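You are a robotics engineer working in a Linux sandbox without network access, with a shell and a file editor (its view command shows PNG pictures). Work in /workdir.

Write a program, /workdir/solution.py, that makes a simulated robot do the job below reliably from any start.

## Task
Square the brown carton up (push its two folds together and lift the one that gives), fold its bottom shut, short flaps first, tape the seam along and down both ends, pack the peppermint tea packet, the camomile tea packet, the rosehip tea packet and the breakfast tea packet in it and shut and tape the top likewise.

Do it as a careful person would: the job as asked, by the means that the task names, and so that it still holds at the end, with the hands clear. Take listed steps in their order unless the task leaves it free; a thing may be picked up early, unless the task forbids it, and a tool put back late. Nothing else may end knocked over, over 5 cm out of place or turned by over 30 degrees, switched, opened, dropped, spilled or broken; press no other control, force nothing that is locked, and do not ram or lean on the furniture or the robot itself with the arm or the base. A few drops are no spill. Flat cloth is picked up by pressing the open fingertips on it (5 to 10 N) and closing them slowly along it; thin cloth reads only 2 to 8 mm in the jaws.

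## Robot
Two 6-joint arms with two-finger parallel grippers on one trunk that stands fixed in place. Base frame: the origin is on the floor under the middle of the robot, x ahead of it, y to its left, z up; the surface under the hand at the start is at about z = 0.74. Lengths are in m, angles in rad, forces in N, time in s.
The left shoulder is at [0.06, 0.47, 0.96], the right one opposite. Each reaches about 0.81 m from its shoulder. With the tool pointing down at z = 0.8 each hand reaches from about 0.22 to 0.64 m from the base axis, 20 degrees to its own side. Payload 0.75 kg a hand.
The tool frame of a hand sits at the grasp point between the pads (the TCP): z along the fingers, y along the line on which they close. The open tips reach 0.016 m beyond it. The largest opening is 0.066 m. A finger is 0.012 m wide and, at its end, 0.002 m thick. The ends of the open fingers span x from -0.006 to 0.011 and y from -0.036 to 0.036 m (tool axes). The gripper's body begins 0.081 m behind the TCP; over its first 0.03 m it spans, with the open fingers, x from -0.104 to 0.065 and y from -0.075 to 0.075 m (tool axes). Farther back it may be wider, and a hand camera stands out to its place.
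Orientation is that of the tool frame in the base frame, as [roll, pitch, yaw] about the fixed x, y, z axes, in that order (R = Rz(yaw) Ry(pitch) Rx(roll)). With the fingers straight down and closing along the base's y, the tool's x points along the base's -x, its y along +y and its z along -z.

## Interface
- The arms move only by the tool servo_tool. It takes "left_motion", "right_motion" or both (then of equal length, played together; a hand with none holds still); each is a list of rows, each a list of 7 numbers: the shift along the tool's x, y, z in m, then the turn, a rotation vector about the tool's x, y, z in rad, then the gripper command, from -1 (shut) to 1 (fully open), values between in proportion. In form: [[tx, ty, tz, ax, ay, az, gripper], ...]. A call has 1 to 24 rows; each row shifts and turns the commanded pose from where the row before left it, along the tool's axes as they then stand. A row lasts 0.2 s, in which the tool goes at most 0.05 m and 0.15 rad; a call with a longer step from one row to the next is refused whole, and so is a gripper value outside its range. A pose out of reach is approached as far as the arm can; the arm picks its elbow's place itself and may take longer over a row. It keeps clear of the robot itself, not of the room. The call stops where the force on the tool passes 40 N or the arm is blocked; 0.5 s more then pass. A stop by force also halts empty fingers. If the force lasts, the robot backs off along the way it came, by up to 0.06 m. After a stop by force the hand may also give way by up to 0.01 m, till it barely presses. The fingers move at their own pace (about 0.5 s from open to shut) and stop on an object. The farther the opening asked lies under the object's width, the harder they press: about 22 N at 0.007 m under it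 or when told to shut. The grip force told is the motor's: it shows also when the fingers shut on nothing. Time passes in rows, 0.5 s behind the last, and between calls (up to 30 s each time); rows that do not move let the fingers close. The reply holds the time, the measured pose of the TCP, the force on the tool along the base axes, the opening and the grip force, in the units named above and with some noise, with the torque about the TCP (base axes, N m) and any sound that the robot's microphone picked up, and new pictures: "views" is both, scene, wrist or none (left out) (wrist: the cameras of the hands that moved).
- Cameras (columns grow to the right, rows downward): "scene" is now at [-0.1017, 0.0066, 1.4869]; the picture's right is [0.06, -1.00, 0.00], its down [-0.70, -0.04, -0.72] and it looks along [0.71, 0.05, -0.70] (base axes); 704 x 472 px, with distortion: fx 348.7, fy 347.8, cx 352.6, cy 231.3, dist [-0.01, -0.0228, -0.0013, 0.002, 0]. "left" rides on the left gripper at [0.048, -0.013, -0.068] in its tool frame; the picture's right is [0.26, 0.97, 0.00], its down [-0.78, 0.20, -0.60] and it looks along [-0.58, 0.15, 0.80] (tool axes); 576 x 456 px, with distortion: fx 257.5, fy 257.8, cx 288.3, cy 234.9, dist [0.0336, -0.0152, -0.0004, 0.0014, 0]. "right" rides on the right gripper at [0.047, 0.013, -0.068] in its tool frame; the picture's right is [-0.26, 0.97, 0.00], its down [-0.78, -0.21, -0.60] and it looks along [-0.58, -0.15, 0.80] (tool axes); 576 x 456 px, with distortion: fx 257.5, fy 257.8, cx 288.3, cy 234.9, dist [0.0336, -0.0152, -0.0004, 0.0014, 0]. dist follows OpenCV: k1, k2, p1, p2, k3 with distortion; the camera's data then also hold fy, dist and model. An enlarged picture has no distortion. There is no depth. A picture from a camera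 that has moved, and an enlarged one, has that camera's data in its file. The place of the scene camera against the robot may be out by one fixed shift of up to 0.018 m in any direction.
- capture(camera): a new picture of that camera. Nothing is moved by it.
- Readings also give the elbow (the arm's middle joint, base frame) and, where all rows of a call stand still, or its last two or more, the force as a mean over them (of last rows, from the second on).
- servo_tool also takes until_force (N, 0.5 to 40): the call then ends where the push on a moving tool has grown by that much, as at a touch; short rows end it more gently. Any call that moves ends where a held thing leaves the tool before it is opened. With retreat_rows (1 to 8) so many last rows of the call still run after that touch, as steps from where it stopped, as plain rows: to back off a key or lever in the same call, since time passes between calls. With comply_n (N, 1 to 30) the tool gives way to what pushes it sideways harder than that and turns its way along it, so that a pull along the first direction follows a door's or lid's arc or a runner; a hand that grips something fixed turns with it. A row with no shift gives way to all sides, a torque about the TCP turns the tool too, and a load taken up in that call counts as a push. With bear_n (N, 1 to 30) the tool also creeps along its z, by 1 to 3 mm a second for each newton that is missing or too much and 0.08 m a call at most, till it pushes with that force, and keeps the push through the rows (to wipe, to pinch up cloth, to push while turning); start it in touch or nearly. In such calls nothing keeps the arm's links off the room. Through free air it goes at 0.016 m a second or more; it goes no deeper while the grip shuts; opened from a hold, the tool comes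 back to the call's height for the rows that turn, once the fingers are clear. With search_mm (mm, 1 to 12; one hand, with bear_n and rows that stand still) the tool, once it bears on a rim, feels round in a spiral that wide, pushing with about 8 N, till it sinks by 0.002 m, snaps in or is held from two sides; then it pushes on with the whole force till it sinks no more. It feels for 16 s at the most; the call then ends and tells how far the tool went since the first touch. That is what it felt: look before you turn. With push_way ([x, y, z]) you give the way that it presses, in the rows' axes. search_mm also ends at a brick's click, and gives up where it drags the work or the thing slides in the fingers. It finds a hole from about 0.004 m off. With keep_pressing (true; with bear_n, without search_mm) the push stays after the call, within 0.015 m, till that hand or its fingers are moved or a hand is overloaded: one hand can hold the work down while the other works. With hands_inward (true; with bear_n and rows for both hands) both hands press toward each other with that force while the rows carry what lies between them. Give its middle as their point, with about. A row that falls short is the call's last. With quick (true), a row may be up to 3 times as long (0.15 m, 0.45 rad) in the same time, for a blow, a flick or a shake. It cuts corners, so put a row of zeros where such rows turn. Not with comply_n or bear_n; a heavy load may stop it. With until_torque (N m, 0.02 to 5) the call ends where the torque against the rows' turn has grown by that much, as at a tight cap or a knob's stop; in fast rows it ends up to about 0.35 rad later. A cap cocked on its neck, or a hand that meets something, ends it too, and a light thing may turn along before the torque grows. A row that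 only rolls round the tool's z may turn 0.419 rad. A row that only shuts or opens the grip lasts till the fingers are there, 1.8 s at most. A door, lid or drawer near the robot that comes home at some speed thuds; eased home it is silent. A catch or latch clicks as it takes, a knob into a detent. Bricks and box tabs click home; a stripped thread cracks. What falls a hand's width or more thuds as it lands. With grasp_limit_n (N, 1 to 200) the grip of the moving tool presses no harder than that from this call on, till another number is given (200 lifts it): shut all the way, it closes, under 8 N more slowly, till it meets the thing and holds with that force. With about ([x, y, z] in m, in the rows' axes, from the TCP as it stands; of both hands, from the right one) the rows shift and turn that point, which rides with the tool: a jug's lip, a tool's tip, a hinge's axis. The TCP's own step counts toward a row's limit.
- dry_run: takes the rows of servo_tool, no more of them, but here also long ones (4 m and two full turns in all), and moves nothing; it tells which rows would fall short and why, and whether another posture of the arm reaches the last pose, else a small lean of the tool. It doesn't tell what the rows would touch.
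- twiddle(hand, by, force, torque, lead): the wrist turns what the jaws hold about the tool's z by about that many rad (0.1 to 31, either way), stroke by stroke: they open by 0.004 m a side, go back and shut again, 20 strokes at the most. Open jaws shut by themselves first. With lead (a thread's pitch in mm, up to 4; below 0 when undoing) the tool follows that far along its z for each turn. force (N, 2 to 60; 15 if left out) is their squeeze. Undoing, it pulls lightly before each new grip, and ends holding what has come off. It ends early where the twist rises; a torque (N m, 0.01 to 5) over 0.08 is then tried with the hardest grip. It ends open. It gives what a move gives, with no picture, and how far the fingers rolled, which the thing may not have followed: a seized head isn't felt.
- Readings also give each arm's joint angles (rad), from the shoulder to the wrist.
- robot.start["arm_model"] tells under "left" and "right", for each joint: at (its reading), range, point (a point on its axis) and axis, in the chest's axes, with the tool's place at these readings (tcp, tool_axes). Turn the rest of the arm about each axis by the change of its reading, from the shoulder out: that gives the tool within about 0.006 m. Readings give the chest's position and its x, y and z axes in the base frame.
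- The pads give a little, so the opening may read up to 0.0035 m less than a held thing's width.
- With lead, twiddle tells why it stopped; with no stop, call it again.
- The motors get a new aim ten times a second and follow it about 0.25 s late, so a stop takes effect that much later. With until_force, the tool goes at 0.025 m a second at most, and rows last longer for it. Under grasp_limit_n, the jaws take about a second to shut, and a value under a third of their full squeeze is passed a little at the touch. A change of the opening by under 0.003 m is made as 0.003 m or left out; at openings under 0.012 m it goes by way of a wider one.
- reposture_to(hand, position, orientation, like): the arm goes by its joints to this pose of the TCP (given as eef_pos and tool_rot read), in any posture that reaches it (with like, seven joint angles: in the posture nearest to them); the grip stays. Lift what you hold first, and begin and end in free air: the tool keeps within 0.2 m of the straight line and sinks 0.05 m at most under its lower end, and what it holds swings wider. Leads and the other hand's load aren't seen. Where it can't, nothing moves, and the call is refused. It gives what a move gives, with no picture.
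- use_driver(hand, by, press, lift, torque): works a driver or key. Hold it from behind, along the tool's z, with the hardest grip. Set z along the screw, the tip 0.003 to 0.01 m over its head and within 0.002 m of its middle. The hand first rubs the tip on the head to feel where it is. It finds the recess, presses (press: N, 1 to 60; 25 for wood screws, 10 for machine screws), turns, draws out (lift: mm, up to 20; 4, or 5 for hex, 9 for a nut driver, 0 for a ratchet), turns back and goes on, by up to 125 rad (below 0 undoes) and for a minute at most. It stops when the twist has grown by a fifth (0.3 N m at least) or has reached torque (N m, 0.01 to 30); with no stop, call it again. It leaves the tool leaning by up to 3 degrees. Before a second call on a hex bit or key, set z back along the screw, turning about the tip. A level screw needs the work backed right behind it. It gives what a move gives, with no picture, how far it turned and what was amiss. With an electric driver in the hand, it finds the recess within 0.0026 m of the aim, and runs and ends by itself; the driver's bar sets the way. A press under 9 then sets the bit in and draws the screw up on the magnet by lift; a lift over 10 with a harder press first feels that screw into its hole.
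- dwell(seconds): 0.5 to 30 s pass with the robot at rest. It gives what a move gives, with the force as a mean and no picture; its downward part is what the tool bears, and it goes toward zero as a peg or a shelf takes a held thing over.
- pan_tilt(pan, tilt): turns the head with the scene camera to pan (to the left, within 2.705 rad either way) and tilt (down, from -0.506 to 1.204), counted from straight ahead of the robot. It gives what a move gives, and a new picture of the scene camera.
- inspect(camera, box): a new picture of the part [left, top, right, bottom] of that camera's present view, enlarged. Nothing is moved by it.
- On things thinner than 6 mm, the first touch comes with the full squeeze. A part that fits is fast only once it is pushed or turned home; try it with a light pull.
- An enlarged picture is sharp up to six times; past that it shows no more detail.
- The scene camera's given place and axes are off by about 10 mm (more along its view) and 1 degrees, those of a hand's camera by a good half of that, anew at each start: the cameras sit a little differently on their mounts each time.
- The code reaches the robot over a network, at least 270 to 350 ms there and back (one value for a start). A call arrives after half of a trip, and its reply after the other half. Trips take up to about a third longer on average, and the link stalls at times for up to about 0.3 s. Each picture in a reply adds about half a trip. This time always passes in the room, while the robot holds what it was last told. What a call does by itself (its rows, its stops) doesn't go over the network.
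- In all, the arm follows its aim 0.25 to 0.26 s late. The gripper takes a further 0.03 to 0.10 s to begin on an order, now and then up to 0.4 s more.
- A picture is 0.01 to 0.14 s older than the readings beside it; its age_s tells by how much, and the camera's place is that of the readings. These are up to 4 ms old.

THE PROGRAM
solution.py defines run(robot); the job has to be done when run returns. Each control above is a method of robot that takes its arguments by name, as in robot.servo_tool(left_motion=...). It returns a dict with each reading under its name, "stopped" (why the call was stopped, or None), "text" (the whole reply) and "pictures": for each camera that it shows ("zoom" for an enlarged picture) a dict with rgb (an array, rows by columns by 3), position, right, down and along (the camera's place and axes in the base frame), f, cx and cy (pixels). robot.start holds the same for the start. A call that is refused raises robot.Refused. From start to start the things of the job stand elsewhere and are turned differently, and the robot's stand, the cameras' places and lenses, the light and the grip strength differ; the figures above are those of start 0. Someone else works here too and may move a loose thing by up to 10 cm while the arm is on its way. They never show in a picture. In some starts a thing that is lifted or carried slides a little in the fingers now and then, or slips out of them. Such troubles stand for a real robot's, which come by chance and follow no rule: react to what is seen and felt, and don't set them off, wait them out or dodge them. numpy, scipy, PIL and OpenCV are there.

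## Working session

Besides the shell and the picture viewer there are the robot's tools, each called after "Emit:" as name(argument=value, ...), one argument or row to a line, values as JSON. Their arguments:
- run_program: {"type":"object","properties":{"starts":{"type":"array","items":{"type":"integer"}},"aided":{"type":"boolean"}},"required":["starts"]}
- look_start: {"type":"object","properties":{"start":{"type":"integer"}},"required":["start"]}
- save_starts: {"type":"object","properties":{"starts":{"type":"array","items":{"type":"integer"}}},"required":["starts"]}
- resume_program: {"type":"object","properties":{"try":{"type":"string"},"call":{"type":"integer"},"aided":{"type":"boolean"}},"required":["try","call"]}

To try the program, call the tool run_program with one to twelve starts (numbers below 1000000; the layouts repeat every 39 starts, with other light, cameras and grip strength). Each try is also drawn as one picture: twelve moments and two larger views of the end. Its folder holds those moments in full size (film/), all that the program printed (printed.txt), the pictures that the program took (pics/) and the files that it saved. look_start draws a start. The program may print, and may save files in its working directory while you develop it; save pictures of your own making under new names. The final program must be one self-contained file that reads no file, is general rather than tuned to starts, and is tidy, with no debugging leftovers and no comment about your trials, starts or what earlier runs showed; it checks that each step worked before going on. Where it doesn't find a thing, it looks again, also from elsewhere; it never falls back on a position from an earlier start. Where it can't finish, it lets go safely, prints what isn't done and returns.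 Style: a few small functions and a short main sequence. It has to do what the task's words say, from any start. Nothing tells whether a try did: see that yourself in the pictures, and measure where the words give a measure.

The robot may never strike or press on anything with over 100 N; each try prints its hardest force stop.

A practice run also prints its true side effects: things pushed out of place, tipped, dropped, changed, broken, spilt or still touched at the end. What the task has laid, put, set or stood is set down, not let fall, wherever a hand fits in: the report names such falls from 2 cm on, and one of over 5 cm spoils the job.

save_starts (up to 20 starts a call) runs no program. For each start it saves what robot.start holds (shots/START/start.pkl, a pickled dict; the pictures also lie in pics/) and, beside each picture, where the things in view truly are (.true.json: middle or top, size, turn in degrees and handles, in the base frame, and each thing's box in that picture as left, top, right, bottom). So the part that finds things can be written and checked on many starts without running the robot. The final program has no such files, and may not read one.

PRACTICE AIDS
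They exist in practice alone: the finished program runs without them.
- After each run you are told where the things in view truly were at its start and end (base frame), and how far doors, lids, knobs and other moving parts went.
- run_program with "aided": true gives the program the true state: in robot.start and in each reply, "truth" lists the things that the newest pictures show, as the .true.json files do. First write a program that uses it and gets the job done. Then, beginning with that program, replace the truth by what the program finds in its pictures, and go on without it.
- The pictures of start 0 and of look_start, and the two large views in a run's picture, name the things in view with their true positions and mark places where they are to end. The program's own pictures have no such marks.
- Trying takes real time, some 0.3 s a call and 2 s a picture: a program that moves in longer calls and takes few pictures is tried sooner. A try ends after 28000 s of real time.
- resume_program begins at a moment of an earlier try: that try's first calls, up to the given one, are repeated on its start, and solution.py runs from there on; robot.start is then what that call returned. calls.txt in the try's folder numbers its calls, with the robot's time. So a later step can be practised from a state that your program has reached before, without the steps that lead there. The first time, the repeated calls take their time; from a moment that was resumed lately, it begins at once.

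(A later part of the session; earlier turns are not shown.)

```bash
cd /workdir && ls -la . src tools dev
```

```text
.:
total 96
drwxr-xr-x 12 agent agent  4096 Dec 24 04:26 .
drwxr-xr-x 22 root  root   4096 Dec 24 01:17 ..
drwxr-xr-x  2 agent agent  4096 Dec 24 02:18 __pycache__
drwxr-xr-x  2 agent agent  4096 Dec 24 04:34 dev
-rw-r--r--  1 agent agent     0 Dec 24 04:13 log.txt
drwxr-xr-x  2 agent agent  4096 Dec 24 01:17 pics
drwxr-xr-x 51 agent agent  4096 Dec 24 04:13 runs
drwxr-xr-x 41 agent agent  4096 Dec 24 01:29 shots
-rw-r--r--  1 agent agent 33270 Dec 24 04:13 solution.py
drwxr-xr-x  2 agent agent  4096 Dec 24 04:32 src
drwxr-xr-x  2 agent agent  4096 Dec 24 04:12 src_old
drwxr-xr-x  2 agent agent  4096 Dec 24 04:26 src_old2
drwxr-xr-x  3 agent agent  4096 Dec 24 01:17 start0
drwxr-xr-x  2 agent agent  4096 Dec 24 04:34 tools

dev:
total 4260
drwxr-xr-x  2 agent agent    4096 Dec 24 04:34 .
drwxr-xr-x 12 agent agent    4096 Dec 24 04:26 ..
-rw-r--r--  1 agent agent    1387 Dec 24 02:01 ba.py
-rw-r--r--  1 agent agent    2511 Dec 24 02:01 ba2.py
-rw-r--r--  1 agent agent    2134 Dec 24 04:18 ba3.py
-rw-r--r--  1 agent agent     692 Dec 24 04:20 cal12.pkl
-rw-r--r--  1 agent agent     692 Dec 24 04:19 cal28.pkl
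-rw-r--r--  1 agent agent     989 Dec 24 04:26 cal_off.py
-rw-r--r--  1 agent agent    3579 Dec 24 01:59 calib_study.py
-rw-r--r--  1 agent agent    1412 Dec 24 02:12 chk.py
-rw-r--r--  1 agent agent    5547 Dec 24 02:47 dbg.py
-rw-r--r--  1 agent agent    3261 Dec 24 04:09 design.py
-rw-r--r--  1 agent agent    1080 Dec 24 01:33 e1.py
-rw-r--r--  1 agent agent    1759 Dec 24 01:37 e2.py
-rw-r--r--  1 agent agent     926 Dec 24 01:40 e3.py
-rw-r--r--  1 agent agent    1061 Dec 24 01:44 e4.py
-rw-r--r--  1 agent agent     510 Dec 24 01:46 e5.py
-rw-r--r--  1 agent agent     724 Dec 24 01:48 e6.py
-rw-r--r--  1 agent agent     802 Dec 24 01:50 e7.py
-rw-r--r--  1 agent agent    1264 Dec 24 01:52 e8.py
-rw-r--r--  1 agent agent    1696 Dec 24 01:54 e9.py
-rw-r--r--  1 agent agent    1075 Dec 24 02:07 f1.py
-rw-r--r--  1 agent agent    1109 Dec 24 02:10 f2.py
-rw-r--r--  1 agent agent    1153 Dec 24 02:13 f3.py
-rw-r--r--  1 agent agent    1062 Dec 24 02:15 f4.py
-rw-r--r--  1 agent agent    1460 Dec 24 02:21 f5.py
-rw-r--r--  1 agent agent    1923 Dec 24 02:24 f6.py
-rw-r--r--  1 agent agent    1278 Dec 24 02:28 f7.py
-rw-r--r--  1 agent agent     555 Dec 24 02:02 fr.py
-rw-r--r--  1 agent agent     639 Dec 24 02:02 fr2.py
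-rw-r--r--  1 agent agent     695 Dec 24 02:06 fr3.py
-rw-r--r--  1 agent agent    1428 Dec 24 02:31 g1.py
-rw-r--r--  1 agent agent     792 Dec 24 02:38 g2.py
-rw-r--r--  1 agent agent    1241 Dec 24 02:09 gshape.py
-rw-r--r--  1 agent agent    2868 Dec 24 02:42 h1.py
-rw-r--r--  1 agent agent    3414 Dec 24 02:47 h2.py
-rw-r--r--  1 agent agent    1792 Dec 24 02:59 h3.py
-rw-r--r--  1 agent agent    1603 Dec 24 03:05 h4.py
-rw-r--r--  1 agent agent    1422 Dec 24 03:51 h5.py
-rw-r--r--  1 agent agent    2071 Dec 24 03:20 h6.py
-rw-r--r--  1 agent agent    2065 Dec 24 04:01 h7.py
-rw-r--r--  1 agent agent    2395 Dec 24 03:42 hlib.py
-rw-r--r--  1 agent agent     763 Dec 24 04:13 k1.py
-rw-r--r--  1 agent agent    1550 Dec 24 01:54 kin.py
-rw-r--r--  1 agent agent  139994 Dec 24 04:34 layouts.pkl
-rw-r--r--  1 agent agent    2992 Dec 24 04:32 layouts.py
-rw-r--r--  1 agent agent    5481 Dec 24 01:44 lib0.py
-rw-r--r--  1 agent agent 1287950 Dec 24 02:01 loc16.pkl
-rw-r--r--  1 agent agent 1351323 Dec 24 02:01 loc28.pkl
-rw-r--r--  1 agent agent 1343305 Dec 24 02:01 loc5.pkl
-rw-r--r--  1 agent agent    1032 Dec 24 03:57 pack1.py
-rw-r--r--  1 agent agent     647 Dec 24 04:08 pack2.py
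-rw-r--r--  1 agent agent    1672 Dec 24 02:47 scan1.py
-rw-r--r--  1 agent agent     502 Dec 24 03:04 scan2.py
-rw-r--r--  1 agent agent     884 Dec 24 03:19 scan3.py
-rw-r--r--  1 agent agent    3261 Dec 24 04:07 scan4.py
-rw-r--r--  1 agent agent    3226 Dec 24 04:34 shapes.py
-rw-r--r--  1 agent agent    1422 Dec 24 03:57 tape_ok.py
-rw-r--r--  1 agent agent     930 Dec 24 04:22 vt.py

src:
total 80
drwxr-xr-x  2 agent agent  4096 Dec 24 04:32 .
drwxr-xr-x 12 agent agent  4096 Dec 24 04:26 ..
-rw-r--r--  1 agent agent  8334 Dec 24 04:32 a_base.py
-rw-r--r--  1 agent agent  6560 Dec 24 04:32 b_rig.py
-rw-r--r--  1 agent agent 14184 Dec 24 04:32 c_vision.py
-rw-r--r--  1 agent agent  7654 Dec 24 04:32 d_things.py
-rw-r--r--  1 agent agent 25746 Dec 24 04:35 e_steps.py

tools:
total 52
drwxr-xr-x  2 agent agent 4096 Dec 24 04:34 .
drwxr-xr-x 12 agent agent 4096 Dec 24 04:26 ..
-rwxr-xr-x  1 agent agent  111 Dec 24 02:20 b.sh
-rw-r--r--  1 agent agent 1334 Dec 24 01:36 cam.py
-rwxr-xr-x  1 agent agent  211 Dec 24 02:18 l.sh
-rwxr-xr-x  1 agent agent  271 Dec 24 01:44 last.sh
-rwxr-xr-x  1 agent agent   97 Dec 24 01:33 mk.sh
-rw-r--r--  1 agent agent 2470 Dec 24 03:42 mock.py
-rw-r--r--  1 agent agent 7081 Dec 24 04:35 mock2.py
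-rw-r--r--  1 agent agent  559 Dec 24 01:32 mont.py
-rwxr-xr-x  1 agent agent  222 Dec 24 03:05 p.sh
-rwxr-xr-x  1 agent agent  159 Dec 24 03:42 q.sh
```

```bash
cd /workdir && cat src/a_base.py src/b_rig.py
```

```text
"""Squares up a flat carton, shuts and tapes its bottom, packs four tea packets, shuts and tapes its top."""
import re
from collections import namedtuple
from itertools import chain, product

import cv2
import numpy as np
from scipy.optimize import least_squares, minimize
from scipy.spatial.transform import Rotation

X, Y, Z = np.eye(3)
TABLE = 0.74


class Trouble(Exception):
    """A step did not work."""


def require(condition, complaint):
    if not condition:
        raise Trouble(complaint)


# ---------------------------------------------------------------- poses (4 x 4 matrices)

def unit(v):
    return np.asarray(v, float) / np.linalg.norm(v)


def pose(place=(0, 0, 0), axes=np.eye(3)):
    T = np.eye(4)
    T[:3, :3], T[:3, 3] = axes, place
    return T


def shift(x=0.0, y=0.0, z=0.0):
    return pose((x, y, z))


def turn(axis, degrees):
    return pose(axes=Rotation.from_rotvec(unit(axis) * np.radians(degrees)).as_matrix())


def turned_about(point, axis, degrees):
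    return pose(point) @ turn(axis, degrees) @ inv(pose(point))


def from_six(v):
    return pose(v[:3], Rotation.from_rotvec(v[3:6]).as_matrix())


def to_six(T):
    return np.r_[T[:3, 3], Rotation.from_matrix(T[:3, :3]).as_rotvec()]


def inv(T):
    return pose(-T[:3, :3].T @ T[:3, 3], T[:3, :3].T)


def apply(T, points):
    return np.asarray(points) @ T[:3, :3].T + T[:3, 3]


def between(A, B, part):
    return A @ from_six(to_six(inv(A) @ B) * part)


def steps_needed(A, B, step, angle):
    change = to_six(inv(A) @ B)
    return max(1, int(np.ceil(max(np.linalg.norm(change[:3]) / step, np.linalg.norm(change[3:]) / angle))))


def pointing(place, along, closing):
    """Hand pose with the fingers along one direction, closing as nearly as they can along another."""
    z = unit(along)
    y = unit(closing - z * (z @ closing))
    return pose(place, np.c_[np.cross(y, z), y, z])


def lean(toward, degrees):
    """The downward direction, tilted toward a level one."""
    return unit(toward) * np.sin(np.radians(degrees)) - Z * np.cos(np.radians(degrees))


def heading(degrees):
    return turn(Z, degrees)[:3, 0]


def yaw_of(T):
    return np.degrees(np.arctan2(T[1, 0], T[0, 0]))


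# ---------------------------------------------------------------- arms

LINKS = np.array([[0, 0, 0], [0.0596, 0, 0.3], [0, 0, 0.2], [0, 0, 0.1], [0, 0, 0.1048], [0, 0, 0.095]])
MASSES = np.array([0, 0.8, 0.5, 0.4, 0.55, 0.2])
LOWEST = np.array([-3.054, -1.815, 0.035, -3.054, -1.833, -3.054])
HIGHEST = np.array([3.054, 1.222, 3.107, 3.054, 2.199, 3.054])
STIFFNESS = np.array([85, 280, 250, 48, 72, 10.0])        # N m per rad
SAG = np.radians([0, 0.148, 0.15, 1.2, 0.45, 0])          # rad per N m of the arm's own weight
FRICTION = np.radians([0.25, 0.5, 0.43, 0.15, 0.1, 0.38])  # rad by which a joint trails its command
TIPS = shift(z=0.016)
SHUT, OPEN, EMPTY = -1.0, 1.0, (0.0, np.zeros(3))
REST = np.array([-0.3, -0.4, 1.9, 0.0, 1.6, 0.0])

# A goal of an arm's working frame, the gripper command to give on arrival, and the force to put on the world there.
Goal = namedtuple("Goal", "pose grip push", defaults=(None, np.zeros(3)))


def opening(width):
    """The gripper command for a width."""
    return min(OPEN, width / 0.033 - 1)


def spin(axis, angle):
    c, s = np.cos(angle), np.sin(angle)
    return np.array([[c, 0, s], [0, 1, 0], [-s, 0, c]] if axis == 1 else [[c, -s, 0], [s, c, 0], [0, 0, 1]])


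class Arm:
    """Kinematics of one arm, the errors of its joint readings, and what it was last told."""

    def __init__(self, name, side):
        self.name, self.side = name, side
        self.shoulder = shift(0.06, 0.47 * side, 0.96)
        self.base = self.shoulder       # where the shoulder truly is
        self.offsets = np.zeros(6)      # true joint angles less the readings
        self.mount = None               # the camera in the tool frame
        self.frame = TIPS               # the working frame in the tool frame
        self.load = EMPTY               # weight held, and its middle in the working frame
        self.joints = self.aim = None
        self.grip, self.push, self.drift, self.trim = OPEN, np.zeros(3), np.zeros(6), np.zeros(6)

    def links(self, q):
        place, axes, points, hinges = self.base[:3, 3], self.base[:3, :3], [], []
        for axis, angle, link in zip((2, 1, 1, 2, 1, 2), q, LINKS):
            sign = 1 if axis == 1 else -self.side
            points.append(place)
            hinges.append(sign * axes[:, axis])
            axes = axes @ spin(axis, sign * angle)
            place = place + axes @ link
        return pose(place, axes), np.array(points), np.array(hinges)

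    def tool(self, q):
        return self.links(q)[0]

    def nominal(self, q):
        """The tool's pose as the robot reckons it."""
        return self.shoulder @ inv(self.base) @ self.tool(q)

    def postures(self, T):
        """The joint angles, within their limits, that put the working frame at T."""
        T = inv(self.base) @ T @ inv(self.frame)
        wrist = T[:3, 3] - T[:3, 2] * LINKS[4:, 2].sum()
        upper, crank, fore = np.linalg.norm(LINKS[1]), np.arctan2(*LINKS[1, ::2]), LINKS[2:4, 2].sum()
        cosine = (wrist @ wrist - upper ** 2 - fore ** 2) / (2 * upper * fore)
        if abs(cosine) > 0.985:
            return []
        bend, swing = np.arccos(cosine), np.arctan2(wrist[1], wrist[0])
        lift = np.arctan2(np.hypot(*wrist[:2]), wrist[2]) - np.arctan2(fore * np.sin(bend), upper + fore * cosine)
        M = (spin(2, swing) @ spin(1, lift + bend)).T @ T[:3, :3]
        found = [np.array([-self.side * swing, lift - crank, bend + crank,
                           -self.side * np.arctan2(f * M[1, 2], f * M[0, 2]), f * np.arccos(np.clip(M[2, 2], -1, 1)),
                           -self.side * np.arctan2(f * M[2, 1], -f * M[2, 0])]) for f in (1, -1)]
        return [q for q in found if np.all(q - self.offsets > LOWEST + 0.04) and np.all(q - self.offsets < HIGHEST - 0.04)]

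    def nearest(self, T, q):
        found = self.postures(T)
        require(found, f"the work is out of the {self.name} arm's reach")
        return min(found, key=lambda other: np.abs(other - q).max())

    def command(self):
        """The joint command under which the soft arm rests where it is meant to."""
        T, points, hinges = self.links(self.joints)
        work = T @ self.frame
        middles = (points + np.r_[points[1:], [T[:3, 3]]]) / 2
        own = [hinges[j] @ np.cross(MASSES[j:] @ (middles[j:] - points[j]), -9.81 * Z) for j in range(6)]
        moments = np.cross(work[:3, 3] - points, self.push) + np.cross(apply(work, self.load[1]) - points, self.load[0] * Z)
        return self.joints - self.offsets + (moments * hinges).sum(1) / STIFFNESS - SAG * own + FRICTION * self.drift + self.trim

    def advance(self, q, push):
        """Take on the next joint angles and push, and return the pose to ask of the robot for them."""
        self.drift = np.clip(self.drift + (q - self.joints) / 0.001, -1, 1)
        self.joints, self.push = q, push
        return self.nominal(self.command())

    @property
    def goal(self):
        return self.tool(self.joints) @ self.frame

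    def ease(self, poses, q):
        """How far the joints stay from their limits and from sudden turns on a way; below 0 if it cannot be gone."""
        path = [q]
        try:
            for A, B in zip(poses, poses[1:] + poses[-1:]):
                for part in np.linspace(0, 1, steps_needed(A, B, 0.04, 0.13), endpoint=False):
                    path.append(self.nearest(between(A, B, part), path[-1]))
        except Trouble:
            return -1.0
        return min((path - LOWEST).min(), (HIGHEST - path).min(), 0.6 - np.abs(np.diff(path, axis=0)).max())

    def choose(self, choices):
        """Of several lists of goals, the first that the arm follows with ease, and the posture to begin it in."""
        best = 0.0, None
        for goals in choices:
            goals = [goal if isinstance(goal, Goal) else Goal(goal) for goal in goals]
            for q in sorted(self.postures(goals[0].pose), key=lambda q: abs(q[3])):
                best = max(best, (self.ease([goal.pose for goal in goals], q), (goals, q)), key=lambda entry: entry[0])
                if best[0] > 0.2:
                    return best[1]
        return best[1]


class Rig:
    """The robot, moved in true coordinates."""

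    def __init__(self, robot):
        self.robot, self.reply, self.rips = robot, robot.start, 0
        self.left, self.right = self.arms = Arm("left", 1), Arm("right", -1)
        self.adopt()

    def call(self, control, **arguments):
        try:
            reply = getattr(self.robot, control)(**arguments)
        except self.robot.Refused as refusal:
            self.adopt()
            raise Trouble(f"{control} was refused: {refusal}")
        self.rips += len(re.findall(r"\brip\b", reply["text"]))
        if "left_eef_pos" in reply:
            self.reply = reply
        if reply.get("stopped") or "out of reach" in reply["text"]:
            self.adopt()
            raise Trouble(f"a move was stopped: {reply['stopped'] or 'out of reach'}")
        return reply

    def readings(self, arm):
        return np.delete(self.reply[arm.name + "_joint angles"], 2)

    def where(self, arm):
        return arm.tool(self.readings(arm) + arm.offsets) @ arm.frame

    def miss(self, arm):
        return (self.where(arm) - arm.goal)[:3, 3]

    def width(self, arm):
        return self.reply[arm.name + "_width"]

    def adopt(self):
        """Go on from where the arms stand."""
        for arm in self.arms:
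            arm.joints, arm.aim = self.readings(arm) + arm.offsets, arm.nominal(self.readings(arm))
            arm.push, arm.trim = np.zeros(3), np.zeros(6)

    def drive(self, states, views="none"):
        """Take the arms through lists of joint angles and pushes, keeping step."""
        rows = {arm: [] for arm in states}
        for moment in zip(*states.values()):
            aims = {arm: arm.advance(*state) for arm, state in zip(states, moment)}
            count = max(steps_needed(arm.aim, aim, 0.049, 0.147) for arm, aim in aims.items())
            for arm, aim in aims.items():
                stops = [between(arm.aim, aim, i / count) for i in range(count + 1)]
                rows[arm] += [[*to_six(inv(A) @ B).tolist(), float(arm.grip)] for A, B in zip(stops, stops[1:])]
                arm.aim = aim
        for k in range(0, max(map(len, rows.values())), 24):
            self.call("servo_tool", views="none" if rows[arm][k + 24:] else views,
                      **{arm.name + "_motion": rows[arm][k:k + 24] for arm in states})

    def sweep(self, postures, views="none"):
        """Turn all joints evenly to new angles."""
        count = max(max(steps_needed(arm.tool(arm.joints), arm.tool(q), 0.04, 0.12), int(np.abs(q - arm.joints).max() / 0.11))
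                    for arm, q in postures.items())
        for arm in postures:
            arm.trim = np.zeros(6)
        self.drive({arm: [(q, np.zeros(3)) for q in (*np.linspace(arm.joints, end, count + 1)[1:], end)]
                    for arm, end in postures.items()}, views)

    def rest(self, *arms):
        self.sweep({arm: REST for arm in arms or self.arms})

    def reset(self, *arms):
        """Rest the arms, and bring the pose that the robot counts its rows from into line with the one counted here."""
        self.rest(*arms)
        for arm in arms:
            self.call("reposture_to", hand=arm.name, position=arm.aim[:3, 3].tolist(), like=np.insert(arm.command(), 2, 0).tolist(),
                      orientation=Rotation.from_matrix(arm.aim[:3, :3]).as_euler("xyz").tolist())

    def approach(self, plans):
        """Bring each hand to the beginning of the first of its lists of goals that suits the arm, and return their rest."""
        chosen = {arm: arm.choose(choices) for arm, choices in plans.items()}
        require(all(chosen.values()), "the work is out of an arm's reach")
        for arm, (goals, _) in chosen.items():
            arm.grip = arm.grip if goals[0].grip is None else goals[0].grip
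        self.sweep({arm: q for arm, (_, q) in chosen.items()})
        return {arm: goals[1:] for arm, (goals, _) in chosen.items()}

    def go(self, arm, *goals, **options):
        self.move({arm: goals}, **options)

    def move(self, paths, part=slice(None), speed=0.045, tolerance=0.016):
        """Lead the working frames in straight lines through a part of their goals, and see that they get there."""
        moments = list(zip(*([goal if isinstance(goal, Goal) else Goal(goal) for goal in goals[part]] for goals in paths.values())))
        states = {arm: [(arm.joints, arm.push)] for arm in paths}
        for goals in moments:
            extend(states, goals, speed)
            grips = {arm: goal.grip for arm, goal in zip(paths, goals) if goal.grip not in (None, arm.grip)}
            if grips or goals is moments[-1]:
                self.drive({arm: way[1:] for arm, way in states.items()})
                states = {arm: way[-1:] for arm, way in states.items()}
                for arm in paths:
                    require(np.linalg.norm(self.miss(arm)) < tolerance, f"the {arm.name} hand is not where it was sent")
                for arm, grip in grips.items():
                    arm.grip = grip
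                if grips:
                    self.drive({arm: states[arm] * 3 for arm in grips})

    def settle(self, *arms):
        """Take out what the arms, in free air, still miss of their goals."""
        for arm in arms:
            miss = arm.joints - self.readings(arm) - arm.offsets
            back = (miss * arm.drift < 0) & (np.abs(miss) > 0.002)
            arm.trim, arm.drift = arm.trim + miss, np.where(back, -arm.drift, arm.drift)
        self.drive({arm: [(arm.joints, arm.push)] for arm in arms})


def extend(states, goals, speed):
    """Add a straight way to each arm's states: at the given speed where a hand pushes, else faster and with a pause."""
    starts = [Goal(arm.tool(way[-1][0]) @ arm.frame, None, way[-1][1]) for arm, way in states.items()]
    pushing = any(np.any(goal.push) for goal in (*starts, *goals))

    def rows(speed):
        return max(max(steps_needed(start.pose, goal.pose, speed * 0.2, 0.1), int(np.linalg.norm(goal.push - start.push) / 3))
                   for start, goal in zip(starts, goals))

    count = rows(speed) if pushing else max(rows(0.13), min(rows(speed), 4))
    for (arm, way), start, goal in zip(states.items(), starts, goals):
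        for part in np.minimum(1, np.arange(1, count + 2 - pushing) / count):
            q = arm.nearest(between(start.pose, goal.pose, part), way[-1][0])
            require(np.abs(q - way[-1][0]).max() < 0.7, f"the {arm.name} wrist would have to flip over")
            way.append((q, start.push + (goal.push - start.push) * part))
```

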